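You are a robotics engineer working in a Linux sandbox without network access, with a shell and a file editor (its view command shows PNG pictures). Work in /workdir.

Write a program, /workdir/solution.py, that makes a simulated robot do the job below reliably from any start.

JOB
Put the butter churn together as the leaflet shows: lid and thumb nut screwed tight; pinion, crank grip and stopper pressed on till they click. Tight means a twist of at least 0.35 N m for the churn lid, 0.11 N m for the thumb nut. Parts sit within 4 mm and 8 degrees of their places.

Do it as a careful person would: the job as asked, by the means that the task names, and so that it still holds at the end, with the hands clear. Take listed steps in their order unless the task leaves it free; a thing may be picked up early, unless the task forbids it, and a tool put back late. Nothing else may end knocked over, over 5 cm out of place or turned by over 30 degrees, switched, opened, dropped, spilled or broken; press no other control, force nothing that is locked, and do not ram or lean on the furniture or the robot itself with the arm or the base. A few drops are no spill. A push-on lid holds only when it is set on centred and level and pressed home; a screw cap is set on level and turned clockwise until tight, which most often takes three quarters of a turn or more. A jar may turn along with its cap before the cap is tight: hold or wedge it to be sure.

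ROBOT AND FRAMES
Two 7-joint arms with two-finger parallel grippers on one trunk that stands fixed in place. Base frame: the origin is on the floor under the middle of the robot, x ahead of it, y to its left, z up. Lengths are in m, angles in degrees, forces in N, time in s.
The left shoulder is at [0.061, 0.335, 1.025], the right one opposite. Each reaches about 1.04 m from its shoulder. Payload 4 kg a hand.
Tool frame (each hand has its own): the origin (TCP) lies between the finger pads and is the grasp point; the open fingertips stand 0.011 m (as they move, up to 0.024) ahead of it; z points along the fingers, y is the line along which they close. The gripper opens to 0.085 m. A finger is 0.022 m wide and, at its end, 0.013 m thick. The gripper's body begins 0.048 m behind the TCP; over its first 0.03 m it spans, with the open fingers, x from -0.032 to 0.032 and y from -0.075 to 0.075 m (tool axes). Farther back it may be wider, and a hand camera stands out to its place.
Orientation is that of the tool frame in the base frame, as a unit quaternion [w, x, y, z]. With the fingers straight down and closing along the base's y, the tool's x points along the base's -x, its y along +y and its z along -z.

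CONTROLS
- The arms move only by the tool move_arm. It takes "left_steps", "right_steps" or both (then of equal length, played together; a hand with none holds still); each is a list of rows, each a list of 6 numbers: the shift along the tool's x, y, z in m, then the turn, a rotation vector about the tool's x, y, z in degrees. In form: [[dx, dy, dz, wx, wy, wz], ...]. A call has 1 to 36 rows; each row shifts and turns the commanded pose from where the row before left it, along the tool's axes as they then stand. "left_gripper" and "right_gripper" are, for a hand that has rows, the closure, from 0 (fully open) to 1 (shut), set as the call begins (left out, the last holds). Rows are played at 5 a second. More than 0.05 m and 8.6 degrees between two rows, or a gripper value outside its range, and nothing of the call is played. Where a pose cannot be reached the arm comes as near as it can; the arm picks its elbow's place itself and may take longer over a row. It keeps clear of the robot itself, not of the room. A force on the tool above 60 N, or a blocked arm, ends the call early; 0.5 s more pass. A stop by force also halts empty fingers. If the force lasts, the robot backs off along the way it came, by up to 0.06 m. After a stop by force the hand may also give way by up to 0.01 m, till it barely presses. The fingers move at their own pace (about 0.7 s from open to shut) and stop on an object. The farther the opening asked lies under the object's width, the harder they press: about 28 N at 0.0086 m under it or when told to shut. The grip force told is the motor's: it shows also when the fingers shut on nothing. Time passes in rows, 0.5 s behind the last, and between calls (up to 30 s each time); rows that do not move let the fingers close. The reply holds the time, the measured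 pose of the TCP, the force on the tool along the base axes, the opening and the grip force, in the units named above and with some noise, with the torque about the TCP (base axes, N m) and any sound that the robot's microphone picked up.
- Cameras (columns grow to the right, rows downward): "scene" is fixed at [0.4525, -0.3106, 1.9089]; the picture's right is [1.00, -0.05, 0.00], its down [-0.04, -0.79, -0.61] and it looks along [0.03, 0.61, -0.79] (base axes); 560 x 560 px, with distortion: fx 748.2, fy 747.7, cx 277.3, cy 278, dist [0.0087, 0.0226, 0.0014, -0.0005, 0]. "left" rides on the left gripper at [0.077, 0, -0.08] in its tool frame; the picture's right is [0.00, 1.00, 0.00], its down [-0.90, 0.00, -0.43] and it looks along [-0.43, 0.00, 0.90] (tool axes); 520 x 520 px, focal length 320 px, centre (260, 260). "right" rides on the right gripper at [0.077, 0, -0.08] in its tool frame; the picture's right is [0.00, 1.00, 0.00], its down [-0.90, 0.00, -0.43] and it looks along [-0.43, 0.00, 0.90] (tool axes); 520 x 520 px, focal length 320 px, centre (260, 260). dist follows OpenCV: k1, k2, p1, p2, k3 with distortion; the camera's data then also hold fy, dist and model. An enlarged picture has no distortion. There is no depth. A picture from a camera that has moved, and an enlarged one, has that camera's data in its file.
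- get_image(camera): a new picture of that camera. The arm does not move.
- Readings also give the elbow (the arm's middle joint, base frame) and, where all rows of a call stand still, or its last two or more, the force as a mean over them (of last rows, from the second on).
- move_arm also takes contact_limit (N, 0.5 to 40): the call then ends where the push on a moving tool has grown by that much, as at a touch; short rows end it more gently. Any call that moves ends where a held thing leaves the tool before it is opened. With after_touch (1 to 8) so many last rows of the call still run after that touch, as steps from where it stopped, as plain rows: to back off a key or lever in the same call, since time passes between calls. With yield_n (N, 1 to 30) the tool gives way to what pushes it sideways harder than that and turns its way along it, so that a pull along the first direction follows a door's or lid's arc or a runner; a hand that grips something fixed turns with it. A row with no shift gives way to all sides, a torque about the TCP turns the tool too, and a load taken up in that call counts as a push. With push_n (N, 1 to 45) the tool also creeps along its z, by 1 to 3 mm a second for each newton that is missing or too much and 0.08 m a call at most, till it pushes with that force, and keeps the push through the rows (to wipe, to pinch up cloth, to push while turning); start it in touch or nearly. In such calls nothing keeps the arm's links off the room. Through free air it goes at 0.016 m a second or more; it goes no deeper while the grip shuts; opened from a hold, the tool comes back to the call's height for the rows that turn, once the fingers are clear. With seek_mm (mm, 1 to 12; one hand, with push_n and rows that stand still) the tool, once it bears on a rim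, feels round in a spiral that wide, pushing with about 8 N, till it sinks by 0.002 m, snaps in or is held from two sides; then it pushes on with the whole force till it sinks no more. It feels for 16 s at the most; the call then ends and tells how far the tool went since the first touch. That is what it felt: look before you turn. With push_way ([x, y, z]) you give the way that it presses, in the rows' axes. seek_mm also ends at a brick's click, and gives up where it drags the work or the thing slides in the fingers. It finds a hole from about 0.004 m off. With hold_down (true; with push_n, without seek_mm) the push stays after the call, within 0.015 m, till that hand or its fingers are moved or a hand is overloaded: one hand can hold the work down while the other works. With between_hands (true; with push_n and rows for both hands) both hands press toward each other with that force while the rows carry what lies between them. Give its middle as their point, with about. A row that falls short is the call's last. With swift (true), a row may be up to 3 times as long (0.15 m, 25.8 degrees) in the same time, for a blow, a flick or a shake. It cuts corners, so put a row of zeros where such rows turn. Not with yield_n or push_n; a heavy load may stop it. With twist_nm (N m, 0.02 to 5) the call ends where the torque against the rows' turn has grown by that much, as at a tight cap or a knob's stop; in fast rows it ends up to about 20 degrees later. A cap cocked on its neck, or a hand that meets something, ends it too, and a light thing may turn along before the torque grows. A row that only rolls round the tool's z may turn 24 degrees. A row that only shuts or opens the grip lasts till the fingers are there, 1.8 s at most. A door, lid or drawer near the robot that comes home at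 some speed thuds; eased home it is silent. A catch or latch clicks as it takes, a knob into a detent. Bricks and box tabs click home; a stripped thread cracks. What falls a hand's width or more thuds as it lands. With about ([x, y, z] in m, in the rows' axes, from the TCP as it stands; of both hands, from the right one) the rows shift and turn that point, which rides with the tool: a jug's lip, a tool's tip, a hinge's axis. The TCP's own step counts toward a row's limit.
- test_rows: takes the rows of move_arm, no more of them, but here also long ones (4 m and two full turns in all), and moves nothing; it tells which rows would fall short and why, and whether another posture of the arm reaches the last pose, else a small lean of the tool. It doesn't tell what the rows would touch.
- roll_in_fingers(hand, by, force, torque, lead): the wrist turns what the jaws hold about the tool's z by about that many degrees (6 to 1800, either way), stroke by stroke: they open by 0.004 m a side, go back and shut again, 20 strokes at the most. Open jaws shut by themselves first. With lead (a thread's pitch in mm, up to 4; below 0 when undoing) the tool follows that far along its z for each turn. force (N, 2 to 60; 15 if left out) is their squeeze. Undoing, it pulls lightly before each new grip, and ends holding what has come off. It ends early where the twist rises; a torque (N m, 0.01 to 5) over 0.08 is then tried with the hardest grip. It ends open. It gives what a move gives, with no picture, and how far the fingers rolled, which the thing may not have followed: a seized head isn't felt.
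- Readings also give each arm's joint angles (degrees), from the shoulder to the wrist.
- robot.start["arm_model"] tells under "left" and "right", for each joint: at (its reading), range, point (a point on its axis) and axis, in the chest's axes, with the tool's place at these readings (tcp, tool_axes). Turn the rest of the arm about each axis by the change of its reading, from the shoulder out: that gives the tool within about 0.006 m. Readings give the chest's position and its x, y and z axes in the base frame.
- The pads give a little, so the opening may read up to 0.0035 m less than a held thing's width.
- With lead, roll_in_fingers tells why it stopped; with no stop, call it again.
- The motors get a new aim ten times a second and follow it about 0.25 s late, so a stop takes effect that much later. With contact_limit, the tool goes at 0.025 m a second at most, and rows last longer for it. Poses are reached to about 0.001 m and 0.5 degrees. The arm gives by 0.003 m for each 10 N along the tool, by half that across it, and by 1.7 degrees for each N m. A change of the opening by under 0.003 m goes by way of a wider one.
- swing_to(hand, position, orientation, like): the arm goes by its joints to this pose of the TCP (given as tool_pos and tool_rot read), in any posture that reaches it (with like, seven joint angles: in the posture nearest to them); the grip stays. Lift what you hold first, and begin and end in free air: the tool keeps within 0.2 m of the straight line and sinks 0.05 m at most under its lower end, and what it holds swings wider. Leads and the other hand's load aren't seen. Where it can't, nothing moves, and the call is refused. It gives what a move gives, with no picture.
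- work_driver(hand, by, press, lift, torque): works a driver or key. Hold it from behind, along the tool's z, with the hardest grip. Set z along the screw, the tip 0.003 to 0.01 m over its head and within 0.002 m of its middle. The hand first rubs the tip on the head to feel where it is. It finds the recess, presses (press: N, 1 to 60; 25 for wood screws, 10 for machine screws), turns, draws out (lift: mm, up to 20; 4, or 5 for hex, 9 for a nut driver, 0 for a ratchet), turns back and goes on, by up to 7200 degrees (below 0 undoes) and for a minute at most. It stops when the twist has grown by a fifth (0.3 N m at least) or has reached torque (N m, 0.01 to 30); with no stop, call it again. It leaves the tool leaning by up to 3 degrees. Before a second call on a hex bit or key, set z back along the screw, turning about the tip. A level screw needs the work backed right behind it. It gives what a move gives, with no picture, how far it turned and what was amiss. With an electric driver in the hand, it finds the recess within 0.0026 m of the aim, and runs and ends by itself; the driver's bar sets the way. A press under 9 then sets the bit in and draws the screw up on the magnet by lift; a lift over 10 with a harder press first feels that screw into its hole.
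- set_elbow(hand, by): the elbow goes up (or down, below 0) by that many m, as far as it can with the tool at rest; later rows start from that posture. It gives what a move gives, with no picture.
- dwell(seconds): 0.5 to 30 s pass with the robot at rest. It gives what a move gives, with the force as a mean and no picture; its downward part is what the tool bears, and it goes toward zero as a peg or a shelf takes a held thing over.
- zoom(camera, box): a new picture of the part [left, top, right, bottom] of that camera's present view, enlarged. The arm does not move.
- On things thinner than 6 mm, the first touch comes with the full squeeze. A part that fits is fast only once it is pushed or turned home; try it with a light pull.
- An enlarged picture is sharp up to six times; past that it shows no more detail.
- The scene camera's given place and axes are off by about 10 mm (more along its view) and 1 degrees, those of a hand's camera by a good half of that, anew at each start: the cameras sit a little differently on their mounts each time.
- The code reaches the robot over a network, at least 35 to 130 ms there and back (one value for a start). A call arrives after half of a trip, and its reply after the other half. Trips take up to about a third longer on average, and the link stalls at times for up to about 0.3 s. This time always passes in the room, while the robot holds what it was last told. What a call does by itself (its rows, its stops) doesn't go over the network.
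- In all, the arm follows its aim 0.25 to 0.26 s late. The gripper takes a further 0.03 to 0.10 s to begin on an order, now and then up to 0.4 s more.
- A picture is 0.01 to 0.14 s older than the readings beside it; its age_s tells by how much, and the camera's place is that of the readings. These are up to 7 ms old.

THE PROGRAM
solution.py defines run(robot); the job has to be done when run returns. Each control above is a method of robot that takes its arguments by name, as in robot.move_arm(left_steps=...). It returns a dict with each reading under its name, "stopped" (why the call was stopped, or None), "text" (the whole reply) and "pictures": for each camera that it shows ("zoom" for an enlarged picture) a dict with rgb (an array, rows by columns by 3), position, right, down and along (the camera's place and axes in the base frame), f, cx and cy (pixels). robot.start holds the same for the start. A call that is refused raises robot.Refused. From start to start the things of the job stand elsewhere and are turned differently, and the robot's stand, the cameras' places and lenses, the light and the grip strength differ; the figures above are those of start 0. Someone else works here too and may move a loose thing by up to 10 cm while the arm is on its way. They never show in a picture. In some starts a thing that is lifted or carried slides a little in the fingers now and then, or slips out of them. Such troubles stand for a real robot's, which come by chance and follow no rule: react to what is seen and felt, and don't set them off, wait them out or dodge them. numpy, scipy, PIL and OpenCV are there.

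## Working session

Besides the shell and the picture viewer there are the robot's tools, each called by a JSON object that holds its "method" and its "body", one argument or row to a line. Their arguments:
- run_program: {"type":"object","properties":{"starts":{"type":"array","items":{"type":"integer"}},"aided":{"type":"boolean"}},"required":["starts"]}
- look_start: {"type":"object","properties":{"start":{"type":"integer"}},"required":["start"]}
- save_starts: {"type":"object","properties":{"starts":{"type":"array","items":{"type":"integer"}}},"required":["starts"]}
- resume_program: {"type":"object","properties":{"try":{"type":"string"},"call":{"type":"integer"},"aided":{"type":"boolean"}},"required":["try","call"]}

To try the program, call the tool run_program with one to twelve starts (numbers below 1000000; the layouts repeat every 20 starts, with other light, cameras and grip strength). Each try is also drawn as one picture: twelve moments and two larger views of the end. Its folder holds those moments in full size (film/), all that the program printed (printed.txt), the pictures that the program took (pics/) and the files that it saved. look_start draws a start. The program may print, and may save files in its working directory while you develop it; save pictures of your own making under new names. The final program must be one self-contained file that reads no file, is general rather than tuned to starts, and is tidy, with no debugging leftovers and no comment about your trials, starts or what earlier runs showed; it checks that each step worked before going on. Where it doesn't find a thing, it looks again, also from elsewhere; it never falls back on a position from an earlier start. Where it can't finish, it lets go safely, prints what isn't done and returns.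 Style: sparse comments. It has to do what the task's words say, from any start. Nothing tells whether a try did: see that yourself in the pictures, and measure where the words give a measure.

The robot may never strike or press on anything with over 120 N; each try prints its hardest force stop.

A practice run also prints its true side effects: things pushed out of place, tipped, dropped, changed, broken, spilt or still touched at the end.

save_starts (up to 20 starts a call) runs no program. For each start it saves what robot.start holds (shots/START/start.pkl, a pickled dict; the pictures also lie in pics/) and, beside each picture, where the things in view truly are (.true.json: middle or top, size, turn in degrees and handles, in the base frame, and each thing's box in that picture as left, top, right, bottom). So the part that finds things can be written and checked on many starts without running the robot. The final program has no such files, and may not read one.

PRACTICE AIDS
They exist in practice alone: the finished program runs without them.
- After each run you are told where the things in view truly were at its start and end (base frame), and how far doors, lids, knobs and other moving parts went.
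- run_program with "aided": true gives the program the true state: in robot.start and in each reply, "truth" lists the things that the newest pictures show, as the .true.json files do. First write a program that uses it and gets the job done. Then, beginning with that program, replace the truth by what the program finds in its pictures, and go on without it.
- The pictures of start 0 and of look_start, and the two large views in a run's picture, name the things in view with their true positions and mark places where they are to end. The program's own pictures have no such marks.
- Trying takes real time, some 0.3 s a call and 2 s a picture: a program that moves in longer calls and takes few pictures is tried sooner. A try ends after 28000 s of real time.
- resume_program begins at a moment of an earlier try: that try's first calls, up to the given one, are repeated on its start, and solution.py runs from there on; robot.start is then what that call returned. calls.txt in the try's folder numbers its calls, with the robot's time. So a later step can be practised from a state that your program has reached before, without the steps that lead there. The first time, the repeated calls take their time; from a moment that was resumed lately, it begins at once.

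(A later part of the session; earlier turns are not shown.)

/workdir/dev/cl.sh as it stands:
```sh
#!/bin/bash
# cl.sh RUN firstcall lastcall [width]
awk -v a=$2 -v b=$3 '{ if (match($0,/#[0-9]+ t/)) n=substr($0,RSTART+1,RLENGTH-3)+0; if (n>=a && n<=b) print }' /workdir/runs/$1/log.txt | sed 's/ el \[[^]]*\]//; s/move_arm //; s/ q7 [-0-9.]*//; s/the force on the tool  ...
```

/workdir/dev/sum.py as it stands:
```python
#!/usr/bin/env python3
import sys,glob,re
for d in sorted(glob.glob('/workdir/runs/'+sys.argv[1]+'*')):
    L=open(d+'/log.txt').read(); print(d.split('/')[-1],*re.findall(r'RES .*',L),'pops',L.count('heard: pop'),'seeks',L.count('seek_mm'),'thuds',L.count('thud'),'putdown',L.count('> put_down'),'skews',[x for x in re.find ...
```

{"method": "run_program", "body": {
  "starts": [57,58,59,60,61,62,63],
  "aided": true
}}

```text
start 57: the program ran to its end; ended at 728 s after 377 calls; force stops 0; side effects: none; picture: runs/034_start57/film.png
truly, at the start (base frame, m): churn jar middle [0.579, 0.514, 0.802], turned -51.0 degrees; churn dasher middle [0.457, 0.612, 0.829], turned 77.0 degrees; shaft bush middle [0.388, 0.464, 0.75], turned 43.0 degrees; drive gear middle [0.292, 0.626, 0.752], turned 31.0 degrees; churn crank middle [0.444, 0.4, 0.756], turned -39.0 degrees; churn lid middle [0.682, 0.381, 0.782], turned -36.0 degrees; pinion gear middle [0.36, 0.656, 0.75], turned 61.0 degrees; thumb nut middle [0.659, 0.268, 0.751], turned 62.0 degrees; crank grip middle [0.701, 0.159, 0.762], turned 50.0 degrees; stopper middle [0.396, 0.722, 0.754], turned 50.0 degrees; dasher block middle [0.457, 0.612, 0.754], turned 77.0 degrees; churn leaflet middle [0.817, 0.666, 0.873], turned -38.0 degrees
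truly, at the end (base frame, m): churn jar middle [0.598, 0.52, 0.802], turned -65.0 degrees; churn dasher middle [0.609, 0.496, 0.828], turned 45.0 degrees; shaft bush middle [0.609, 0.496, 0.883], turned 20.0 degrees; drive gear middle [0.625, 0.463, 0.906], turned -18.0 degrees; churn crank middle [0.638, 0.435, 0.934], turned -65.0 degrees; churn lid middle [0.609, 0.496, 0.896], turned -64.0 degrees; pinion gear middle [0.609, 0.496, 0.904], turned -23.0 degrees; thumb nut middle [0.625, 0.463, 0.942], turned -74.0 degrees; crank grip middle [0.651, 0.408, 0.951], turned 73.0 degrees; stopper middle [0.595, 0.526, 0.885], turned -24.0 degrees; dasher block middle [0.457, 0.612, 0.754], turned 77.0 degrees
The churn is put together.
lid@126:T the churn is not where it wa; nut@256:T it has slid in the fingers

start 58: the program ran to its end; ended at 587 s after 284 calls; force stops 0; side effects: none; picture: runs/034_start58/film.png
truly, at the start (base frame, m): churn jar middle [0.548, 0.502, 0.802], turned -38.0 degrees; churn dasher middle [0.384, 0.6, 0.829], turned 65.0 degrees; shaft bush middle [0.407, 0.444, 0.75], turned 12.0 degrees; drive gear middle [0.226, 0.617, 0.752], turned 68.0 degrees; churn crank middle [0.483, 0.377, 0.756], turned -32.0 degrees; churn lid middle [0.699, 0.403, 0.782], turned -30.0 degrees; pinion gear middle [0.302, 0.521, 0.75], turned 12.0 degrees; thumb nut middle [0.664, 0.303, 0.751], turned 52.0 degrees; crank grip middle [0.574, 0.263, 0.762], turned 67.0 degrees; stopper middle [0.41, 0.691, 0.754], turned 70.0 degrees; dasher block middle [0.384, 0.6, 0.754], turned 65.0 degrees
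truly, at the end (base frame, m): churn jar middle [0.553, 0.503, 0.802], turned -44.0 degrees; churn dasher middle [0.572, 0.485, 0.828], turned 36.0 degrees; shaft bush middle [0.572, 0.485, 0.883], turned 2.0 degrees; drive gear middle [0.599, 0.461, 0.906], turned 22.0 degrees; churn crank middle [0.622, 0.441, 0.934], turned -42.0 degrees; churn lid middle [0.572, 0.485, 0.896], turned -41.0 degrees; pinion gear middle [0.572, 0.485, 0.904], turned -41.0 degrees; thumb nut middle [0.599, 0.461, 0.942], turned -62.0 degrees; crank grip middle [0.645, 0.42, 0.951], turned 85.0 degrees; stopper middle [0.546, 0.507, 0.885], turned 19.0 degrees; dasher block middle [0.384, 0.6, 0.754], turned 65.0 degrees
The churn is put together.

start 59: the program ran to its end; ended at 601 s after 297 calls; force stops 0; side effects: none; picture: runs/034_start59/film.png
truly, at the start (base frame, m): churn jar middle [0.53, 0.545, 0.802], turned -56.0 degrees; churn dasher middle [0.457, 0.681, 0.829], turned 34.0 degrees; shaft bush middle [0.399, 0.464, 0.75], turned 71.0 degrees; drive gear middle [0.253, 0.634, 0.752], turned 75.0 degrees; churn crank middle [0.512, 0.306, 0.756], turned -54.0 degrees; churn lid middle [0.693, 0.347, 0.782], turned -12.0 degrees; pinion gear middle [0.382, 0.541, 0.75], turned 78.0 degrees; thumb nut middle [0.594, 0.26, 0.751], turned 48.0 degrees; crank grip middle [0.66, 0.181, 0.762], turned 16.0 degrees; stopper middle [0.317, 0.674, 0.754], turned 66.0 degrees; dasher block middle [0.457, 0.681, 0.754], turned 34.0 degrees; churn leaflet middle [0.711, 0.723, 0.873], turned -51.0 degrees
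truly, at the end (base frame, m): churn jar middle [0.539, 0.547, 0.802], turned -65.0 degrees; churn dasher middle [0.55, 0.522, 0.828], turned 5.0 degrees; shaft bush middle [0.551, 0.522, 0.883], turned 35.0 degrees; drive gear middle [0.566, 0.49, 0.906], turned 5.0 degrees; churn crank middle [0.579, 0.462, 0.934], turned -66.0 degrees; churn lid middle [0.55, 0.522, 0.896], turned -63.0 degrees; pinion gear middle [0.551, 0.522, 0.904], turned 29.0 degrees; thumb nut middle [0.566, 0.49, 0.942], turned -57.0 degrees; crank grip middle [0.591, 0.434, 0.951], turned 39.0 degrees; stopper middle [0.535, 0.553, 0.885], turned -7.0 degrees
The churn is put together.

start 60: the program ran to its end; ended at 219 s after 167 calls; force stops 4, the hardest at 80 N; side effects: churn lid is still touched; picture: runs/034_start60/film.png
truly, at the start (base frame, m): churn jar middle [0.559, 0.545, 0.802], turned -41.0 degrees; churn dasher middle [0.431, 0.673, 0.829], turned 10.0 degrees; shaft bush middle [0.323, 0.51, 0.75], turned 50.0 degrees; drive gear middle [0.275, 0.688, 0.752], turned 51.0 degrees; churn crank middle [0.519, 0.332, 0.756], turned -53.0 degrees; churn lid middle [0.679, 0.374, 0.782], turned -22.0 degrees; pinion gear middle [0.406, 0.561, 0.75], turned 73.0 degrees; thumb nut middle [0.602, 0.255, 0.751], turned 55.0 degrees; crank grip middle [0.802, 0.265, 0.762], turned 57.0 degrees; stopper middle [0.377, 0.773, 0.754], turned 35.0 degrees; dasher block middle [0.431, 0.673, 0.754], turned 10.0 degrees; churn leaflet middle [0.736, 0.722, 0.873], turned -66.0 degrees
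truly, at the end (base frame, m): churn jar middle [0.681, 0.368, 0.803], turned 114.0 degrees; churn dasher middle [0.67, 0.392, 0.828], turned 145.0 degrees; shaft bush middle [0.323, 0.51, 0.75], turned 50.0 degrees; drive gear middle [0.275, 0.688, 0.752], turned 51.0 degrees; churn crank middle [0.519, 0.332, 0.756], turned -53.0 degrees; churn lid middle [0.671, 0.392, 0.896], turned 124.0 degrees; pinion gear middle [0.406, 0.561, 0.75], turned 73.0 degrees; thumb nut middle [0.602, 0.255, 0.751], turned 55.0 degrees; crank grip middle [0.802, 0.265, 0.762], turned 57.0 degrees; stopper middle [0.377, 0.773, 0.754], turned 35.0 degrees; churn leaflet middle [0.736, 0.722, 0.873], turned -66.0 degrees; dasher block middle [0.431, 0.673, 0.754], turned 10.0 degrees
Stopped: the lid binds on its thread. Not fitted: lid, bush, pinion, gear, crank, nut, grip, stopper
Withdrawing: stopped in row 34 (left hand): the force on the tool passed its limit at 80 N (the readings are from after the stop); the commanded pose is now the measured one
Withdrawing: stopped in row 4 (left hand): the force on the tool passed its limit at 70 N (the readings are from after the stop); the commanded pose is now the measured one
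Withdrawing: stopped in row 4 (left hand): the force on the tool passed its limit at 68 N (the readings are from after the stop); the commanded pose is now the measured one
Withdrawing: stopped in row 4 (left hand): the force on the tool passed its limit at 72 N (the readings are from after the stop); the commanded pose is now the measured one
lid@122:T it has slid in the fingers; lid@163:G the lid binds on its thread

start 61: the program ran to its end; ended at 580 s after 297 calls; force stops 0; side effects: none; picture: runs/034_start61/film.png
truly, at the start (base frame, m): churn jar middle [0.516, 0.508, 0.802], turned -27.0 degrees; churn dasher middle [0.478, 0.706, 0.829], turned 63.0 degrees; shaft bush middle [0.437, 0.431, 0.75], turned 46.0 degrees; drive gear middle [0.308, 0.642, 0.752], turned 51.0 degrees; churn crank middle [0.533, 0.284, 0.756], turned -44.0 degrees; churn lid middle [0.701, 0.391, 0.782], turned -45.0 degrees; pinion gear middle [0.339, 0.543, 0.75], turned 77.0 degrees; thumb nut middle [0.651, 0.267, 0.751], turned 40.0 degrees; crank grip middle [0.79, 0.261, 0.762], turned 10.0 degrees; stopper middle [0.451, 0.785, 0.754], turned 11.0 degrees; dasher block middle [0.478, 0.706, 0.754], turned 63.0 degrees; churn leaflet middle [0.769, 0.737, 0.873], turned -41.0 degrees
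truly, at the end (base frame, m): churn jar middle [0.528, 0.513, 0.802], turned -36.0 degrees; churn dasher middle [0.55, 0.497, 0.828], turned 34.0 degrees; shaft bush middle [0.55, 0.497, 0.883], turned 26.0 degrees; drive gear middle [0.581, 0.479, 0.906], turned 13.0 degrees; churn crank middle [0.606, 0.463, 0.934], turned -32.0 degrees; churn lid middle [0.55, 0.497, 0.896], turned -31.0 degrees; pinion gear middle [0.55, 0.497, 0.904], turned 50.0 degrees; thumb nut middle [0.581, 0.479, 0.942], turned -66.0 degrees; crank grip middle [0.632, 0.447, 0.951], turned 29.0 degrees; stopper middle [0.521, 0.515, 0.885], turned -29.0 degrees
The churn is put together.

start 62: the program ran to its end; ended at 611 s after 290 calls; force stops 0; side effects: none; picture: runs/034_start62/film.png
truly, at the start (base frame, m): churn jar middle [0.533, 0.497, 0.802], turned -62.0 degrees; churn dasher middle [0.475, 0.668, 0.829], turned 35.0 degrees; shaft bush middle [0.375, 0.423, 0.75], turned 69.0 degrees; drive gear middle [0.305, 0.639, 0.752], turned 49.0 degrees; churn crank middle [0.527, 0.314, 0.756], turned -18.0 degrees; churn lid middle [0.735, 0.368, 0.782], turned -18.0 degrees; pinion gear middle [0.352, 0.524, 0.75], turned 44.0 degrees; thumb nut middle [0.601, 0.357, 0.751], turned 57.0 degrees; crank grip middle [0.585, 0.256, 0.762], turned 69.0 degrees; stopper middle [0.275, 0.698, 0.754], turned 52.0 degrees; dasher block middle [0.475, 0.668, 0.754], turned 35.0 degrees
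truly, at the end (base frame, m): churn jar middle [0.533, 0.495, 0.802], turned -62.0 degrees; churn dasher middle [0.546, 0.471, 0.828], turned 18.0 degrees; shaft bush middle [0.546, 0.471, 0.883], turned 39.0 degrees; drive gear middle [0.563, 0.44, 0.906], turned 2.0 degrees; churn crank middle [0.578, 0.413, 0.934], turned -61.0 degrees; churn lid middle [0.546, 0.471, 0.896], turned -61.0 degrees; pinion gear middle [0.546, 0.471, 0.904], turned 5.0 degrees; thumb nut middle [0.563, 0.44, 0.942], turned 178.0 degrees; crank grip middle [0.593, 0.386, 0.951], turned 64.0 degrees; stopper middle [0.529, 0.501, 0.885], turned -29.0 degrees
The churn is put together.
grip@245:L it left the fingers

start 63: the program ran to its end; ended at 605 s after 303 calls; force stops 0; side effects: none; picture: runs/034_start63/film.png
truly, at the start (base frame, m): churn jar middle [0.5, 0.498, 0.802], turned -43.0 degrees; churn dasher middle [0.504, 0.675, 0.829], turned 28.0 degrees; shaft bush middle [0.323, 0.487, 0.75], turned 31.0 degrees; drive gear middle [0.276, 0.625, 0.752], turned 40.0 degrees; churn crank middle [0.583, 0.3, 0.756], turned -61.0 degrees; churn lid middle [0.716, 0.381, 0.782], turned -35.0 degrees; pinion gear middle [0.402, 0.657, 0.75], turned 23.0 degrees; thumb nut middle [0.517, 0.287, 0.751], turned 30.0 degrees; crank grip middle [0.617, 0.214, 0.762], turned 52.0 degrees; stopper middle [0.472, 0.752, 0.754], turned 75.0 degrees; dasher block middle [0.504, 0.675, 0.754], turned 28.0 degrees; churn leaflet middle [0.806, 0.634, 0.873], turned -41.0 degrees
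truly, at the end (base frame, m): churn jar middle [0.499, 0.497, 0.802], turned -45.0 degrees; churn dasher middle [0.518, 0.478, 0.828], turned 0.0 degrees; shaft bush middle [0.518, 0.478, 0.883], turned 9.0 degrees; drive gear middle [0.543, 0.452, 0.906], turned -3.0 degrees; churn crank middle [0.563, 0.43, 0.934], turned -48.0 degrees; churn lid middle [0.518, 0.478, 0.896], turned -46.0 degrees; pinion gear middle [0.518, 0.478, 0.904], turned -29.0 degrees; thumb nut middle [0.543, 0.452, 0.942], turned -59.0 degrees; crank grip middle [0.584, 0.407, 0.951], turned 73.0 degrees; stopper middle [0.495, 0.503, 0.885], turned 19.0 degrees
The churn is put together.
stopper@293:T it does not click
```

```bash
cd /workdir && dev/cl.sh 034_start60 95 170 230
```

```text
 #95 t91.4 {3, cl: 6} (430.1,672.5,942.2 yaw -0.2 tilt 0.2) F [0.2, 0.1, -0.6] Tz 0.0 w 0.0295
 #96 t94.1 {11, cl: 6} (430.7,673.5,901.0 yaw 0.3 tilt 0.2) F [0.0, 0.5, 0.4] Tz -0.02 w 0.0295
 #97 t95.3 {1, gripper: 1.0} (430.7,673.5,901.0 yaw 0.3 tilt 0.2) F [0.7, 0.5, 0.6] Tz 0.03 w 0.008
 #98 t96.8 {5} (430.6,673.7,931.9 yaw 0.3 tilt 0.1) F [0.4, -0.4, -1.1] Tz -0.01 w 0.008
 grip dasher s=0.59 skew 0.6 (1.8,0.2,-153.1 yaw 9.8 tilt 0.6) True
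> set_on dasher
 #100 t100.7 {16} (614.5,514.5,1042.7 yaw -20.3 tilt 0.7) F [-0.1, 0.1, -0.7] Tz -0.01 w 0.008
 locate jar Fit(577.2,527.6,739.5 yaw -40.6 tilt 0.0) s=0.65
 grip dasher s=0.61 skew 0.6 (1.9,0.2,-152.9 yaw 9.7 tilt 0.6) True
 #103 t102.7 {5} (576.1,527.9,1037.6 yaw -20.3 tilt 0.7) F [-0.4, -0.2, -0.4] Tz 0.02 w 0.008
 grip dasher s=0.60 skew 0.6 (1.8,0.1,-152.8 yaw 9.7 tilt 0.6) True
 #105 t108.1 {24, cl: 6} (578.3,526.5,928.3 yaw -20.3 tilt 0.7) F [-1.2, 0.0, -0.4] Tz 0.02 w 0.008
 > slide_on (577.2,527.6,746.0 yaw -10.6 tilt 0.0) (577.2,527.6,770.0 yaw -10.6 tilt 0.0)
  #106 t110.5 {9, cl: 6} (577.7,527.6,900.1 yaw -20.3 tilt 0.6) F [0.4, 0.0, 0.6] Tz 0.02 w 0.008 stopped in row 9 : TOUCH
  #107 t112.0 {5, push_n: 7.0} (578.0,527.9,900.1 yaw -20.3 tilt 0.7) F [-0.4, 0.2, 6.7] Tz 0.0 w 0.008
 < slide_on True 
> fasten dasher
 #108 t113.6 {5, push_n: 1.0} (577.9,527.8,900.5 yaw -20.3 tilt 0.7) F [1.0, 0.7, -0.9] Tz 0.0 w 0.008
 #109 t115.0 {1, gripper: 0.647} (577.9,527.8,900.6 yaw -20.3 tilt 0.7) F [0.5, 0.5, 0.0] Tz 0.04 w 0.0296
 #110 t116.7 {6} (577.3,527.4,961.0 yaw -20.3 tilt 0.6) F [0.0, 0.2, -0.8] Tz -0.02 w 0.0296
 locate dasher Fit(578.9,526.8,746.0 yaw -9.1 tilt 0.4) s=0.61
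 TRUTH churn jar [0.559, 0.545, 0.802] -41.0 tilt 0 [0.74, 0.865]
 TRUTH churn dasher [0.578, 0.527, 0.828] -9.0 tilt 0 [0.747, 0.909]
> pick lid
 #112 t120.8 {16, gripper: 0.388} (677.9,374.1,842.7 yaw -21.8 tilt 0.2) F [-0.3, -0.3, 0.8] Tz -0.01 w 0.0517
 locate lid Fit(676.3,374.3,741.1 yaw -21.8 tilt 0.1) s=0.64
 locate lid Fit(676.7,374.1,739.5 yaw -21.9 tilt 0.0) s=0.54
 AT lid (676.7,374.1,739.5 yaw -21.9 tilt 0.0) mid [0.6767 0.3741 0.782 ]
 TRUTH churn lid [0.679, 0.374, 0.782] -22.0 tilt 0 [0.74, 0.825]
 #114 t124.3 {3, cl: 6} (677.2,374.5,822.4 yaw -21.8 tilt 0.2) F [0.4, -0.3, 0.5] Tz 0.0 w 0.0517
 #115 t126.9 {10, cl: 6} (676.3,375.2,782.6 yaw -21.8 tilt 0.2) F [0.3, 0.7, 0.1] Tz 0.02 w 0.0517
 #116 t128.0 {1, gripper: 1.0} (676.3,375.2,782.9 yaw -21.8 tilt 0.2) F [0.7, -0.2, 0.7] Tz 0.01 w 0.0298
 #117 t129.6 {5} (676.3,374.5,813.5 yaw -21.8 tilt 0.2) F [0.1, -0.2, -2.0] Tz 0.0 w 0.0298
 grip lid s=0.60 skew 0.2 (0.4,-0.5,-41.3 yaw -0.5 tilt 0.2) True
> set_on lid
 #119 t132.9 {13} (630.3,473.2,975.5 yaw -46.3 tilt 0.4) F [0.7, 1.0, -0.9] Tz -0.02 w 0.0298
 locate jar Fit(576.9,527.7,739.5 yaw -39.9 tilt 0.0) s=0.52
 > shaft_tip
 < shaft_tip [0.5769 0.5269 0.9081] 
 grip lid s=0.62 skew 0.2 (0.3,-0.4,-40.7 yaw -0.4 tilt 0.2) False
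! set_on Trouble('it has slid in the fingers')
> put_down
 #123 t136.6 {11} (673.1,355.7,821.0 yaw -33.9 tilt 0.4) F [0.0, -0.1, -1.1] Tz 0.04 w 0.0298
 #124 t139.1 {11, cl: 3} (673.8,356.6,783.1 yaw -33.9 tilt 0.4) F [-0.3, 0.2, -0.9] Tz -0.01 w 0.0298 stopped in row 10 : TOUCH
 #125 t140.1 {1, gripper: 0.414} (673.9,356.6,783.3 yaw -33.9 tilt 0.4) F [0.4, 0.0, 0.4] Tz -0.04 w 0.0507
> pick lid
 #126 t141.5 {4} (673.8,356.0,816.7 yaw -33.9 tilt 0.2) F [0.5, -0.6, 0.0] Tz -0.01 w 0.0507
 #127 t142.8 {4, gripper: 0.388} (673.8,355.5,843.4 yaw -34.4 tilt 0.3) F [0.5, 0.3, 0.6] Tz 0.06 w 0.0524
 locate lid Fit(673.4,355.5,741.1 yaw -34.0 tilt 0.3) s=0.64
 locate lid Fit(673.7,355.2,739.5 yaw -34.1 tilt 0.0) s=0.53
 AT lid (673.7,355.2,739.5 yaw -34.1 tilt 0.0) mid [0.6737 0.3552 0.782 ]
 TRUTH churn lid [0.676, 0.355, 0.782] -34.0 tilt 0 [0.74, 0.825]
 #129 t146.1 {3, cl: 6} (672.9,355.4,822.7 yaw -33.9 tilt 0.3) F [0.1, 0.2, -0.1] Tz -0.01 w 0.0524
 #130 t148.7 {10, cl: 6} (673.2,355.0,783.3 yaw -33.9 tilt 0.3) F [-0.2, 0.0, 0.5] Tz 0.01 w 0.0524
 #131 t149.8 {1, gripper: 1.0} (673.6,354.6,783.8 yaw -34.4 tilt 0.3) F [0.1, -0.5, -0.1] Tz 0.01 w 0.03
 #132 t151.4 {5} (674.1,353.9,812.6 yaw -34.4 tilt 0.4) F [0.7, 0.0, -1.4] Tz -0.02 w 0.03
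 grip lid s=0.58 skew 0.2 (0.3,-0.1,-41.9 yaw 0.3 tilt 0.2) True
> set_on lid
 #134 t154.7 {13} (629.2,475.1,975.0 yaw -45.9 tilt 0.2) F [0.2, -0.6, -2.8] Tz 0.0 w 0.03
 locate jar Fit(577.0,527.7,739.5 yaw -39.8 tilt 0.0) s=0.56
 > shaft_tip
 < shaft_tip [0.5772 0.5265 0.9081] 
 grip lid s=0.62 skew 0.3 (0.0,-0.3,-41.4 yaw -0.1 tilt 0.3) True
 #138 t157.3 {6} (574.8,527.4,970.8 yaw -45.9 tilt 0.2) F [0.5, -0.3, -1.6] Tz -0.01 w 0.03
 #139 t158.2 {2} (574.9,527.3,970.8 yaw -45.9 tilt 0.2) F [-0.2, 0.2, -2.7] Tz 0.03 w 0.03
 grip lid s=0.64 skew 0.2 (0.0,-0.3,-41.3 yaw -0.0 tilt 0.2) True
 #141 t160.1 {6, cl: 6} (577.5,525.0,955.3 yaw -45.9 tilt 0.2) F [-0.8, 0.9, -1.6] Tz 0.0 w 0.03
 > slide_on (577.0,527.7,858.0 yaw -45.8 tilt 0.0) (577.2,526.5,894.0 yaw -45.8 tilt 0.0)
  #142 t163.4 {15, cl: 6} (576.0,527.6,901.5 yaw -45.9 tilt 0.4) F [-0.4, 1.2, -1.9] Tz -0.06 w 0.03 stopped in row 14 : TOUCH
  #143 t165.0 {5, push_n: 7.0} (576.2,527.6,901.4 yaw -45.9 tilt 0.4) F [-4.2, -1.1, 6.0] Tz 0.0 w 0.03
 < slide_on True 
> fasten lid
 #144 t170.9 {27, push_n: 14.0, twist_nm: 0.17} (578.8,523.3,898.4 yaw 105.5 tilt 0.5) F [-5.7, -5.5, 12.2] Tz 0.1 w 0.03
 #145 t172.5 {5, push_n: 1.0} (579.1,525.2,898.9 yaw 105.5 tilt 0.2) F [-0.1, -2.1, -3.4] Tz 0.03 w 0.03
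 #146 t173.5 {1, gripper: 0.459} (579.4,526.7,899.1 yaw 105.4 tilt 0.6) F [1.1, 0.7, -0.8] Tz 0.02 w 0.0465
 #147 t175.0 {5} (580.3,529.3,984.4 yaw 105.4 tilt 0.7) F [0.2, -0.6, -0.6] Tz 0.02 w 0.0465
 #148 t176.0 {2} (580.5,529.6,983.8 yaw 105.4 tilt 0.6) F [-0.5, 0.2, -0.6] Tz 0.01 w 0.0465
 #149 t176.9 {2} (580.5,529.6,983.9 yaw 105.4 tilt 0.6) F [-0.1, 0.4, -0.1] Tz -0.04 w 0.0465
 #150 t183.1 {28} (580.1,524.0,985.5 yaw -74.2 tilt 0.4) F [-0.1, 0.3, 0.1] Tz 0.02 w 0.0465
 #151 t184.1 {2} (580.1,524.0,985.3 yaw -74.2 tilt 0.5) F [1.2, 0.1, 0.8] Tz -0.01 w 0.0465
 #152 t184.9 set_elbow {hand: left, by: 0.15} (580.1,524.0,985.4 yaw -74.2 tilt 0.5) F [-0.6, -0.4, 0.7] Tz 0.02 w 0.0465 left hand out of reach, approached as far as the arm can: row 1
 #153 t186.5 {5} (579.2,524.2,947.3 yaw -74.7 tilt 0.5) F [1.4, 0.1, 0.0] Tz 0.02 w 0.0465
 #154 t189.5 {12, cl: 6} (579.3,523.8,897.3 yaw -74.7 tilt 0.4) F [0.3, 0.1, 0.7] Tz -0.01 w 0.0465
 #155 t190.6 {1, gripper: 1.0} (579.2,523.9,897.3 yaw -74.7 tilt 0.4) F [0.2, -0.3, 0.7] Tz -0.01 w 0.0298
 #156 t194.8 {23, push_n: 14.0, twist_nm: 0.17} (573.6,529.2,894.7 yaw 154.1 tilt 0.7) F [-1.9, 0.9, 0.3] Tz -0.03 w 0.0298 stopped in row 19 : the torque grew by the amount asked; the commanded pose is now the measured one
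 #157 t196.6 {6, push_n: 25.0} (574.7,529.4,894.2 yaw 150.2 tilt 0.8) F [-7.6, -1.5, 24.3] Tz 0.18 w 0.0297
 #158 t198.4 {6, push_n: 25.0} (575.8,529.4,893.9 yaw 145.8 tilt 0.5) F [-7.5, -1.0, 24.6] Tz 0.08 w 0.0291
 #159 t200.1 {6, push_n: 25.0} (576.3,529.3,893.9 yaw 141.5 tilt 0.6) F [-4.9, -1.6, 25.7] Tz 0.21 w 0.0291
 #160 t201.9 {6, push_n: 25.0} (576.8,529.0,894.0 yaw 137.2 tilt 0.5) F [-5.5, -2.1, 24.4] Tz 0.36 w 0.0291
 #161 t203.7 {6, push_n: 25.0} (576.9,529.1,893.9 yaw 132.8 tilt 0.6) F [-4.7, -1.4, 24.5] Tz 0.47 w 0.0288
 #162 t205.4 {6, push_n: 25.0} (577.3,529.2,893.8 yaw 128.4 tilt 0.3) F [-6.2, -1.9, 25.8] Tz 0.46 w 0.0288
 #163 t207.2 {6, push_n: 25.0} (577.5,529.3,893.8 yaw 124.2 tilt 0.6) F [-4.8, -2.3, 25.8] Tz 0.58 w 0.0289
 TRUTH churn jar [0.558, 0.545, 0.802] -39.0 tilt 0 [0.74, 0.865]
 TRUTH churn lid [0.579, 0.528, 0.896] -40.0 tilt 0 [0.853, 0.938]
! fasten GiveUp('the lid binds on its thread')
> withdraw
 > put_down
  #164 t214.8 {36} (651.5,403.6,893.6 yaw -96.5 tilt 0.4) F [-0.4, 0.2, -3.0] Tz -0.03 w 0.029 stopped in row 34 : the force on the tool passed its limit at 80 N (the readings are from after the stop); the commanded pose is now th
 ! put_down Trouble('stopped in row 34 : the force on the tool passed its limit at 80 N (the readings are from after the stop); the commanded pose is now the measured one')
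 > put_down
  #165 t216.2 {15} (658.0,399.0,894.0 yaw -87.9 tilt 0.5) F [-2.6, 1.4, -1.2] Tz -0.04 w 0.029 stopped in row 4 : the force on the tool passed its limit at 70 N (the readings are from after the stop); the commanded pose is now the
 ! put_down Trouble('stopped in row 4 : the force on the tool passed its limit at 70 N (the readings are from after the stop); the commanded pose is now the measured one')
 > put_down
  #166 t217.7 {13} (664.9,394.2,894.2 yaw -79.6 tilt 0.4) F [-2.6, 0.6, 0.0] Tz -0.06 w 0.029 stopped in row 4 : the force on the tool passed its limit at 68 N (the readings are from after the stop); the commanded pose is now the 
 ! put_down Trouble('stopped in row 4 : the force on the tool passed its limit at 68 N (the readings are from after the stop); the commanded pose is now the measured one')
 > put_down
  #167 t219.1 {11} (671.5,390.0,894.1 yaw -70.5 tilt 0.4) F [-1.0, 1.9, 0.0] Tz -0.01 w 0.029 stopped in row 4 : the force on the tool passed its limit at 72 N (the readings are from after the stop); the commanded pose is now the 
 ! put_down Trouble('stopped in row 4 : the force on the tool passed its limit at 72 N (the readings are from after the stop); the commanded pose is now the measured one')
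EVENTS lid@122:T it has slid in the fingers lid@163:G the lid binds on its thread
RES 272 MB 44 s
```

View /workdir/runs/034_start60/film.png

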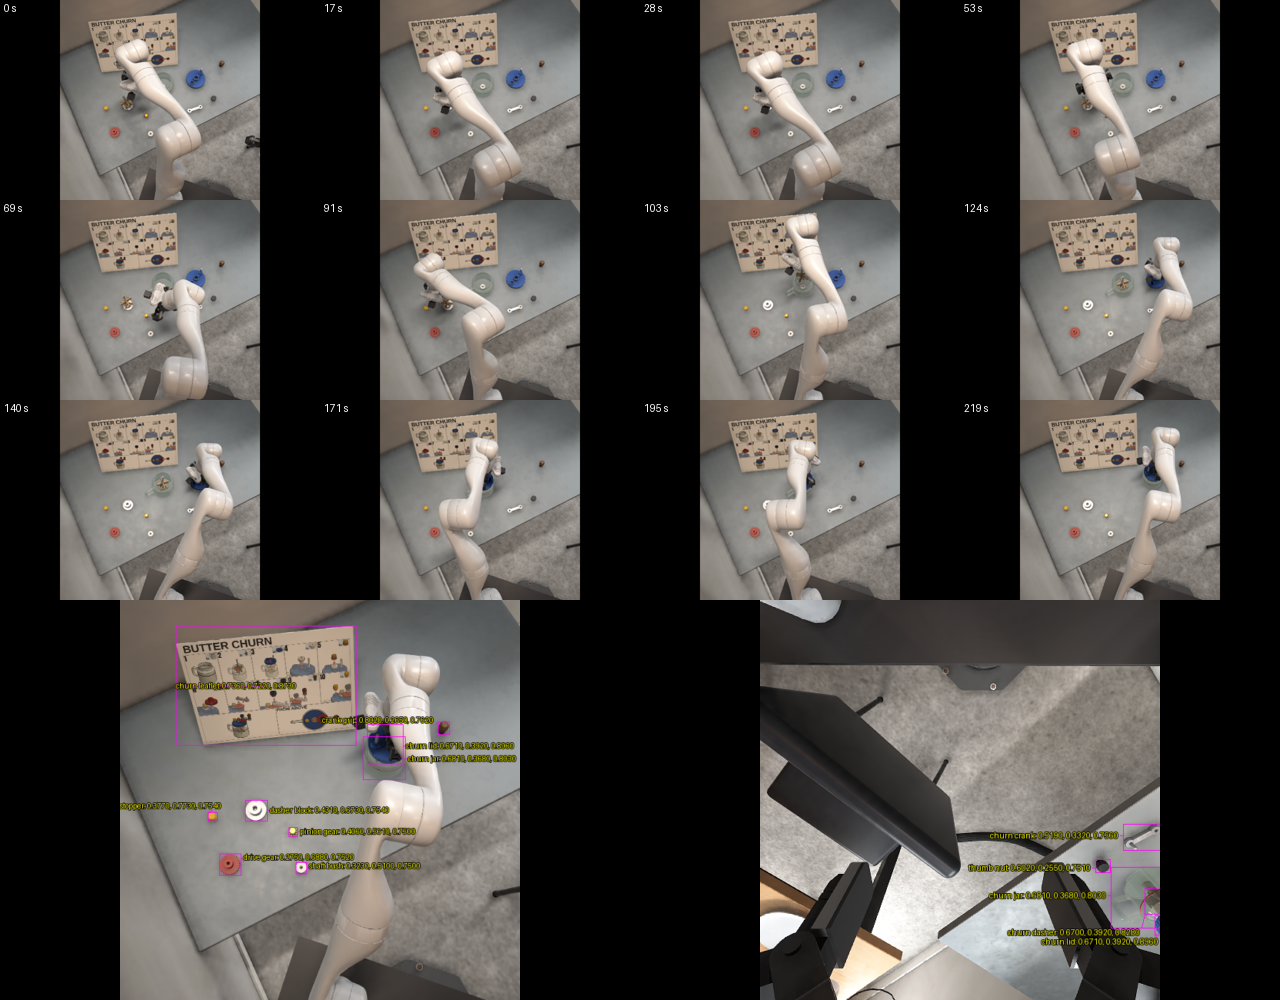

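```bash
cd /workdir && dev/sum.py 034; dev/cl.sh 034_start57 118 140 200; echo; dev/cl.sh 034_start63 280 303 200; grep -n '"lid"\|"bush"\|"nut"' dev/b2_parts.py
```

```text
034_start57 RES 269 MB 58 s pops 0 seeks 1 thuds 0 putdown 3 skews []
034_start58 RES 283 MB 54 s pops 0 seeks 0 thuds 0 putdown 0 skews []
034_start59 RES 293 MB 54 s pops 0 seeks 0 thuds 0 putdown 1 skews []
034_start60 RES 272 MB 44 s pops 0 seeks 0 thuds 0 putdown 5 skews []
034_start61 RES 279 MB 48 s pops 0 seeks 0 thuds 0 putdown 0 skews [('bush', '0.86', '7.7'), ('bush', '0.86', '7.5'), ('bush', '0.89', '7.7'), ('grip', '0.61', '8.7'), ('grip', '0.61', '8.9'), ('grip', '0.61', '8.7')]
034_start62 RES 294 MB 50 s pops 0 seeks 0 thuds 0 putdown 1 skews [('dasher', '0.45', '4.7'), ('dasher', '0.51', '3.9'), ('nut', '0.92', '24.0'), ('stopper', '0.78', '3.4')]
034_start63 RES 273 MB 46 s pops 0 seeks 0 thuds 0 putdown 1 skews []
  #118 t153.0 {5} (616.3,493.1,1052.0 yaw -3.6 tilt 0.1) F [0.4, 0.1, -2.3] Tz -0.02 w 0.0299
  #119 t154.1 {2} (616.3,493.2,1052.0 yaw -3.6 tilt 0.1) F [0.0, 0.1, -1.0] Tz 0.02 w 0.0299
  locate jar Fit(595.0,497.7,740.2 yaw -124.1 tilt 0.0) s=0.29
  locate jar Fit(637.5,654.3,740.2 yaw -86.5 tilt 0.0) s=0.14
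  locate jar Fit(655.5,150.5,740.2 yaw 97.3 tilt 0.0) s=0.15
  scan
  #124 t162.8 {27} (618.8,398.9,1060.4 yaw -135.1 tilt 0.1) F [-0.5, 0.0, -2.5] Tz 0.0 w 0.0299
  locate jar Fit(596.5,493.9,740.2 yaw -50.9 tilt 0.0) s=0.61
  scan jar:0.61@597,494,t0#126
  AT jar (596.5,493.9,740.2 yaw -50.9 tilt 0.0) mid [0.5965 0.4939 0.8042]
  TRUTH churn jar [0.579, 0.514, 0.802] -51.0 tilt 0 [0.74, 0.865]
 < search [] 
! set_on Trouble('the churn is not where it was')
> set_on lid
 #127 t168.4 {18} (556.5,557.7,977.2 yaw 123.2 tilt 0.3) F [-0.2, 0.0, -1.4] Tz -0.01 w 0.0299
 locate jar Fit(597.2,493.6,740.2 yaw -51.3 tilt 0.0) s=0.51
 > shaft_tip
 < shaft_tip [0.5955 0.4943 0.9087] 
 grip lid s=0.71 skew 0.3 (-0.4,-0.7,-44.3 yaw 179.7 tilt 0.3) True
 #131 t171.3 {6} (595.5,492.0,972.4 yaw 122.8 tilt 0.5) F [-1.0, 0.5, -1.3] Tz -0.01 w 0.0299
 #132 t172.4 {2} (595.4,492.0,972.4 yaw 122.8 tilt 0.5) F [-0.2, 0.1, -0.3] Tz -0.02 w 0.0299
 grip lid s=0.67 skew 0.3 (-0.4,-0.7,-44.3 yaw 179.7 tilt 0.3) True
 #134 t174.2 {5, cl: 6} (594.0,495.4,959.0 yaw 122.8 tilt 0.4) F [-0.6, 0.2, -1.9] Tz 0.0 w 0.0299
 > slide_on (597.2,493.6,858.7 yaw -57.3 tilt 0.0) (595.5,494.3,894.7 yaw -57.3 tilt 0.0)
  #135 t177.8 {15, cl: 6} (595.6,494.1,902.6 yaw 122.7 tilt 0.4) F [-0.2, 0.5, 1.9] Tz 0.01 w 0.0299
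  #136 t179.5 {5, push_n: 7.0} (595.6,494.1,902.6 yaw 122.7 tilt 0.4) F [-0.6, -0.7, 6.4] Tz -0.03 w 0.0299
 < slide_on True 
> fasten lid
 #137 t180.7 {3, push_n: 14.0, twist_nm: 0.17} (595.7,494.2,902.3 yaw 101.6 tilt 0.5) F [-1.8, -1.1, 12.1] Tz 0.11 w 0.0299
 #138 t182.4 {5, push_n: 1.0} (595.4,494.6,902.4 yaw 101.4 tilt 0.3) F [0.4, -2.7, -2.4] Tz -0.02 w 0.0299
 #139 t183.4 {1, gripper: 0.46} (595.6,494.4,903.7 yaw 101.4 tilt 0.3) F [-1.1, 0.2, -0.5] Tz 0.02 w 0.0465
 #140 t185.1 {5} (595.2,495.8,990.3 yaw 101.4 tilt 0.3) F [0.7, -0.5, -0.5] Tz -0.01 w 0.0465

 #282 t575.5 {8} (494.1,503.4,949.7 yaw -46.2 tilt 0.5) F [0.1, 0.3, -0.2] Tz 0.0 w 0.0208
 grip stopper s=0.78 skew 0.1 (1.6,0.2,-33.9 yaw -9.9 tilt 0.1) True
 #284 t577.8 {8, cl: 6} (492.2,502.8,919.5 yaw -46.1 tilt 0.3) F [0.7, -0.7, 0.8] Tz -0.02 w 0.0208
 > slide_on (494.6,502.3,871.9 yaw -56.0 tilt 0.0) (494.6,502.3,881.9 yaw -56.0 tilt 0.0)
  #285 t579.7 {7, cl: 6} (493.6,503.9,905.3 yaw -46.1 tilt 0.4) F [0.9, 2.2, 2.7] Tz -0.01 w 0.0208
  #286 t581.3 {5, push_n: 7.0} (493.6,503.9,905.3 yaw -46.1 tilt 0.4) F [1.3, 1.5, 5.6] Tz 0.01 w 0.0208
 < slide_on True 
> fasten stopper
 #287 t582.9 {5, push_n: 7.0} (493.6,503.9,905.2 yaw -46.2 tilt 0.5) F [1.0, 0.6, 6.6] Tz 0.02 w 0.0208
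 #288 t584.5 {5, push_n: 12.0} (493.5,503.9,905.1 yaw -46.2 tilt 0.7) F [-1.4, 0.8, 13.2] Tz 0.0 w 0.0208
 #289 t586.1 {5, push_n: 18.0} (493.5,503.9,905.1 yaw -46.2 tilt 0.8) F [-3.3, 0.8, 17.9] Tz -0.01 w 0.0208
 #290 t587.7 {5, push_n: 1.0} (493.1,503.7,905.4 yaw -46.2 tilt 0.2) F [1.5, 2.8, 0.6] Tz 0.02 w 0.0208
 #291 t588.6 {1, gripper: 0.614} (492.6,503.4,904.9 yaw -46.2 tilt 0.1) F [0.2, -0.4, 0.3] Tz 0.01 w 0.0326
 #292 t590.2 {5} (492.6,503.0,964.7 yaw -46.2 tilt 0.3) F [0.1, -0.1, -0.1] Tz 0.02 w 0.0326
 locate stopper Fit(493.4,502.7,872.4 yaw -55.7 tilt 0.3) s=0.78
 TRUTH churn jar [0.499, 0.497, 0.802] -45.0 tilt 0 [0.74, 0.865]
 TRUTH stopper [0.495, 0.503, 0.885] 19.0 tilt 0 [0.871, 0.899]
! fasten Trouble('it does not click')
> fasten stopper
 #294 t593.1 {9, gripper: 0.494} (482.6,505.5,968.9 yaw -19.9 tilt 7.3) F [-0.8, 0.4, -0.4] Tz -0.02 w 0.0429
 locate stopper Fit(492.3,502.8,873.0 yaw -55.7 tilt 0.8) s=0.85
 AT stopper (492.3,502.8,873.0 yaw -55.7 tilt 0.8) mid [0.4925 0.5026 0.887 ]
 TRUTH stopper [0.495, 0.503, 0.885] 19.0 tilt 0 [0.871, 0.899]
 #296 t594.9 {3, cl: 6} (484.7,504.2,948.4 yaw -19.9 tilt 7.0) F [0.2, -0.8, 0.7] Tz 0.01 w 0.0429
 #297 t597.5 {10, cl: 6} (489.2,503.5,910.7 yaw -19.9 tilt 7.0) F [0.0, 0.9, 0.7] Tz -0.01 w 0.0429
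 #298 t598.6 {1, gripper: 1.0} (489.5,503.8,909.9 yaw -19.9 tilt 7.1) F [0.5, 1.7, 0.1] Tz 0.0 w 0.0211 heard: snap
 #299 t599.6 {1, gripper: 0.611} (489.5,503.1,909.7 yaw -19.9 tilt 7.5) F [-1.0, 0.3, -0.5] Tz 0.0 w 0.0336
 #300 t601.4 {6} (482.9,505.5,969.2 yaw -19.9 tilt 7.5) F [0.6, -1.0, -0.1] Tz -0.02 w 0.0336
 locate stopper Fit(492.7,502.7,872.2 yaw -55.7 tilt 0.2) s=0.82
 TRUTH churn jar [0.499, 0.497, 0.802] -45.0 tilt 0 [0.74, 0.865]
 TRUTH stopper [0.495, 0.503, 0.885] 19.0 tilt 0 [0.871, 0.899]
> withdraw
 #302 t604.3 {11} (328.8,420.0,1096.7 yaw -0.1 tilt 0.3) F [-1.0, -0.4, 0.3] Tz -0.01 w 0.0336
 #303 t605.3 {2} (328.9,419.9,1096.7 yaw -0.2 tilt 0.3) F [0.2, 0.0, -0.3] Tz 0.01 w 0.0336
EVENTS stopper@293:T it does not click
RES 273 MB 46 s
13:    "lid": Shape([Lathe([(50.1, 0), (50.1, 17.6), (15, 17.6), (15, 32.7)],
18:    "bush": Shape([Lathe([(7.1, 0), (8.6, 1.5), (8.6, 12), (13.4, 12), (13.4, 20)], [(5.8, 0), (4.3, 1.5), (4.3, 20)])]),
26:    "nut": Shape([Lathe([(8.9, 0), (8.9, 8.9)], [(5.5, 0), (4, 1.5), (4, 8.9)]),
57:    "lid": Part((30, 0, 20.5), (30, 0, 29), (5, 3), 40, [(0, 99)]),
58:    "bush": Part((26.8, 0, 13), (26.8, 0, 16), (20, 6), 12, [(0, 90), (0, 65), (0, 180)]),
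62:    "nut": Part((27.7, 0, 10), (27.7, 0, 15.5), (4, 1.8), 16, [(0, 90), (15, 90), (0, 63), (15, 63), (0, 180)]),
67:PRESSED, SCREWED = ("pinion", "grip", "stopper"), ("lid", "nut")
72:SEATS = {"dasher": ("jar", (0, 0, 6.5), 24), "lid": ("jar", (0, 0, 118.5), 36), "bush": ("lid", (0, 0, 20.7), 35),
73:         "pinion": ("lid", (0, 0, 41), 15), "gear": ("lid", (36.5, 0, 41), 44), "crank": ("lid", (36.5, 0, 66), 19),
74:         "nut": ("lid", (36.5, 0, 85), 0), "grip": ("crank", (60, 0, 12), 20), "stopper": ("lid", (-33, 0, 18.7), 10)}
79:         "lid": (50, (-0.35, -0.9, -9, -9), (0.0, -0.25, 9, 9)),
80:         "bush": (17, (-0.05, -0.06, 0.05, -9), (0.06, 0.08, 9, 9)),
84:         "nut": (17, (-0.04, -0.06, -9, -9), (0.1, 0.1, -0.4, 9)),
```

```bash
cd /workdir && cat dev/b2_parts.py; for r in runs/034*; do echo $r $(grep 'steps: 4, push_n: 10.0' $r/log.txt | sed 's/.*Tz \([-0-9.]*\).*/\1/' | tr '\n' ' '); done; grep -l crack runs/034*/log.txt
```

```text
# ------------------------------------------------------------------- parts

SHAPES = {
    "jar": Shape([Lathe([(12.8, 5), (12.8, 30.4)], [(4.2, 5), (4.2, 26.1), (8.1, 30.4)]),
                  Lathe([(55.4, 72.4)], clear=True),
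                  Lathe([(44.8, 125)], [(40.8, 125)], clear=True),
                  Lathe([(55.5, 3), (55.5, 92)], clear=True, smooth=True),
                  *glass_tube(7.2, (-60, 27), (-91, 27), (-100, 38), (-100, 74), (-91, 85), (-60, 85))],
                 360, middle=(0, 0, 64)),
    "block": Shape([Lathe([(27.9, 0), (27.9, 7.6), (15.9, 7.6), (15.9, 28)], [(4.5, 8), (4.5, 28)])]),
    "dasher": Shape([Lathe([(2.6, 0), (3.9, 1.5), (3.9, 160.7), (2.7, 162)])] + [
        box(62, 5.8, z, z + 24, R=spin(a)) for z, a in ((26, 0), (26, 90), (58, 45), (58, 135))], 90),
    "lid": Shape([Lathe([(50.1, 0), (50.1, 17.6), (15, 17.6), (15, 32.7)],
                        [(47, 0), (46, 14), (8.1, 14), (8.1, 31.3), (9.4, 32.7)]),
                  Lathe([(12, 17.6), (12, 28.7)], [(7.4, 17.6), (7.4, 27.3), (8.7, 28.7)], at=(-33, 0, 0)),
                  Lathe([(10.9, 17.6), (10.9, 41.5), (4, 41.5), (4, 84), (3, 85)], at=(36.5, 0, 0)),
                  box(20, 21, 17.6, 32, at=(25, 0, 0))], 360),
    "bush": Shape([Lathe([(7.1, 0), (8.6, 1.5), (8.6, 12), (13.4, 12), (13.4, 20)], [(5.8, 0), (4.3, 1.5), (4.3, 20)])]),
    "pinion": Shape([Lathe([(9.35, 0), (9.35, 18.1), (8, 20)], [(5.7, 0), (4.1, 1.6), (4.1, 12)]),
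                     *cog(10, 9.35, 11.1, 0.7, 0.24, 0, 8.1, bore=6)], 36),
    "gear": Shape([Lathe([(11, 8), (11, 25)], [(4.3, 8), (4.3, 25)]),
                   *cog(26, 24.7, 26.9, 0.79, 0.24, 0, 8, bore=4.3)], 360 / 26),
    "crank": Shape([Lathe([(11, 0), (11, 12)], [(5.3, 0), (4.2, 1), (4.2, 12)]),
                    Lathe([(10.9, 0), (10.9, 12), (4, 12), (4, 30.4), (2.4, 32)], at=(60, 0, 0)),
                    box(44, 13.4, 0.4, 11.4, at=(30, 0, 0))], 360),
    "nut": Shape([Lathe([(8.9, 0), (8.9, 8.9)], [(5.5, 0), (4, 1.5), (4, 8.9)]),
                  *cog(12, 12.85, 13.8, 0.98, 0.22, 8.9, 22)], 30),
    "grip": Shape([Lathe([(9.5, 0), (9.5, 21.7), (13, 29.1), (13, 38.5), (7.9, 44)], [(5.5, 0), (4.1, 1.5), (4.1, 20)])]),
    "stopper": Shape([Lathe([(5.9, 0), (7.3, 1.5), (7.3, 10), (10.45, 10), (10.45, 26), (8.8, 28)])]),
}

# The top of the dasher's shaft as it shows from -x: only the far half of its rim stands out.
SHAFT_END = Shape([Lathe([(3.9, 148), (3.9, 159.8), (2.5, 162)], smooth=True),
                   Prism([3.9 * spin(a)[:2, 0] for a in range(-80, 81, 8)], 159.8, 159.8, upright_edges=False)])


class Part:
    """How a part is handled; lengths in mm, angles in degrees.

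    hold:   the width between the pads, and the x and z of the fingertips on the upright part
    waist:  the same for the part that has fallen over, with the point that the pads are to cover
    slack:  how far it may sit askew and off centre in the fingers and still be fitted
    rights: the tilt from which it settles upright
    rests:  its other ways to lie, as turns about its own z and then about y
    """

    def __init__(self, hold, waist, slack, rights, rests):
        self.width, self.tips = hold[0] * MM, np.array([hold[1], 0, hold[2]]) * MM
        self.waist_width, self.waist = waist[0] * MM, np.array([waist[1], 0, waist[2]]) * MM
        self.skew, self.offset, self.rights = slack[0], slack[1] * MM, rights
        self.rests = [turn((0, 1, 0), tilt) @ spin(roll) for roll, tilt in rests]
        self.lying = rests[0][1]


PARTS = {
    "dasher": Part((8, 0, 130), (8, 0, 140), (62, 99), -1, [(0, 102), (45, 78), (22, 90), (-22, 90)]),
    "lid": Part((30, 0, 20.5), (30, 0, 29), (5, 3), 40, [(0, 99)]),
    "bush": Part((26.8, 0, 13), (26.8, 0, 16), (20, 6), 12, [(0, 90), (0, 65), (0, 180)]),
    "pinion": Part((18.7, 0, 9.5), (18.7, 0, 14.5), (20, 6), 20, [(0, 90), (18, 90), (0, 180)]),
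    "gear": Part((22, 0, 11), (50, 0, 4), (20, 6), 56, [(0, 130), (0, 90), (0, 180)]),
    "crank": Part((14, 25, 2), (8, 60, 27), (10, 8), 32, [(90, 90), (-90, 90)]),
    "nut": Part((27.7, 0, 10), (27.7, 0, 15.5), (4, 1.8), 16, [(0, 90), (15, 90), (0, 63), (15, 63), (0, 180)]),
    "grip": Part((26, 0, 24), (26, 0, 33), (35, 6), 8, [(0, 84), (0, 180)]),
    "stopper": Part((21, 0, 12), (21, 0, 18), (20, 6), 8, [(0, 90), (0, 180)]),
}
ORDER = tuple(PARTS)
PRESSED, SCREWED = ("pinion", "grip", "stopper"), ("lid", "nut")
LID_TWIST, NUT_TWIST = 0.5, 0.165
BLOCK_FOOT, LID_TIGHT, NUT_PITCH, NUT_TRAVEL = 8 * MM, 113 * MM, 1.25, 6.5 * MM

# What each part goes on, where it comes to rest in that thing's frame and how far it slides on (mm).
SEATS = {"dasher": ("jar", (0, 0, 6.5), 24), "lid": ("jar", (0, 0, 118.5), 36), "bush": ("lid", (0, 0, 20.7), 35),
         "pinion": ("lid", (0, 0, 41), 15), "gear": ("lid", (36.5, 0, 41), 44), "crank": ("lid", (36.5, 0, 66), 19),
         "nut": ("lid", (36.5, 0, 85), 0), "grip": ("crank", (60, 0, 12), 20), "stopper": ("lid", (-33, 0, 18.7), 10)}

# The radius of each thing's patch in a picture (mm), and the least and most of its `colour_of`.
LOOKS = {"jar": (66, (-0.1, -0.06, -9, -9), (0.02, 0.06, 9, 9)),
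         "dasher": (34, (0.1, 0.18, -9, -9), (0.26, 0.42, 9, 9)),
         "lid": (50, (-0.35, -0.9, -9, -9), (0.0, -0.25, 9, 9)),
         "bush": (17, (-0.05, -0.06, 0.05, -9), (0.06, 0.08, 9, 9)),
         "pinion": (15, (0.0, 0.05, -0.7, -9), (0.3, 1.0, 9, -0.3)),
         "gear": (29, (0.3, 0.0, -9, -9), (9, 0.9, 9, 9)),
         "crank": (15, (-0.06, -0.06, -9, -9), (0.07, 0.09, 9, 9)),
         "nut": (17, (-0.04, -0.06, -9, -9), (0.1, 0.1, -0.4, 9)),
         "grip": (17, (0.2, 0.26, -9, -9), (0.36, 0.46, -0.5, 9)),
         "stopper": (15, (0.08, 0.58, -0.4, -0.15), (0.32, 9, 9, 9))}


runs/034_start57 0.07 0.12 0.14 0.13 0.16 0.05 0.1 0.14 0.11 0.16 0.1 0.17 0.19 0.13 0.15 0.17 0.17 0.23
runs/034_start58 0.06 0.1 0.15 0.14 0.14 0.15 0.21
runs/034_start59 0.1 0.09 0.06 0.12 0.12 0.13 0.17 0.17 0.14 0.18 0.15 0.15 0.2
runs/034_start60
runs/034_start61 0.11 0.11 0.1 0.09 0.09 0.09 0.07 0.17 0.13 0.13 0.15 0.12 0.19 0.15 0.21
runs/034_start62 0.05 0.1 0.12 0.18 0.18 0.15
runs/034_start63 0.14 0.14 0.14 0.14 0.13 0.15 0.15 0.21
```

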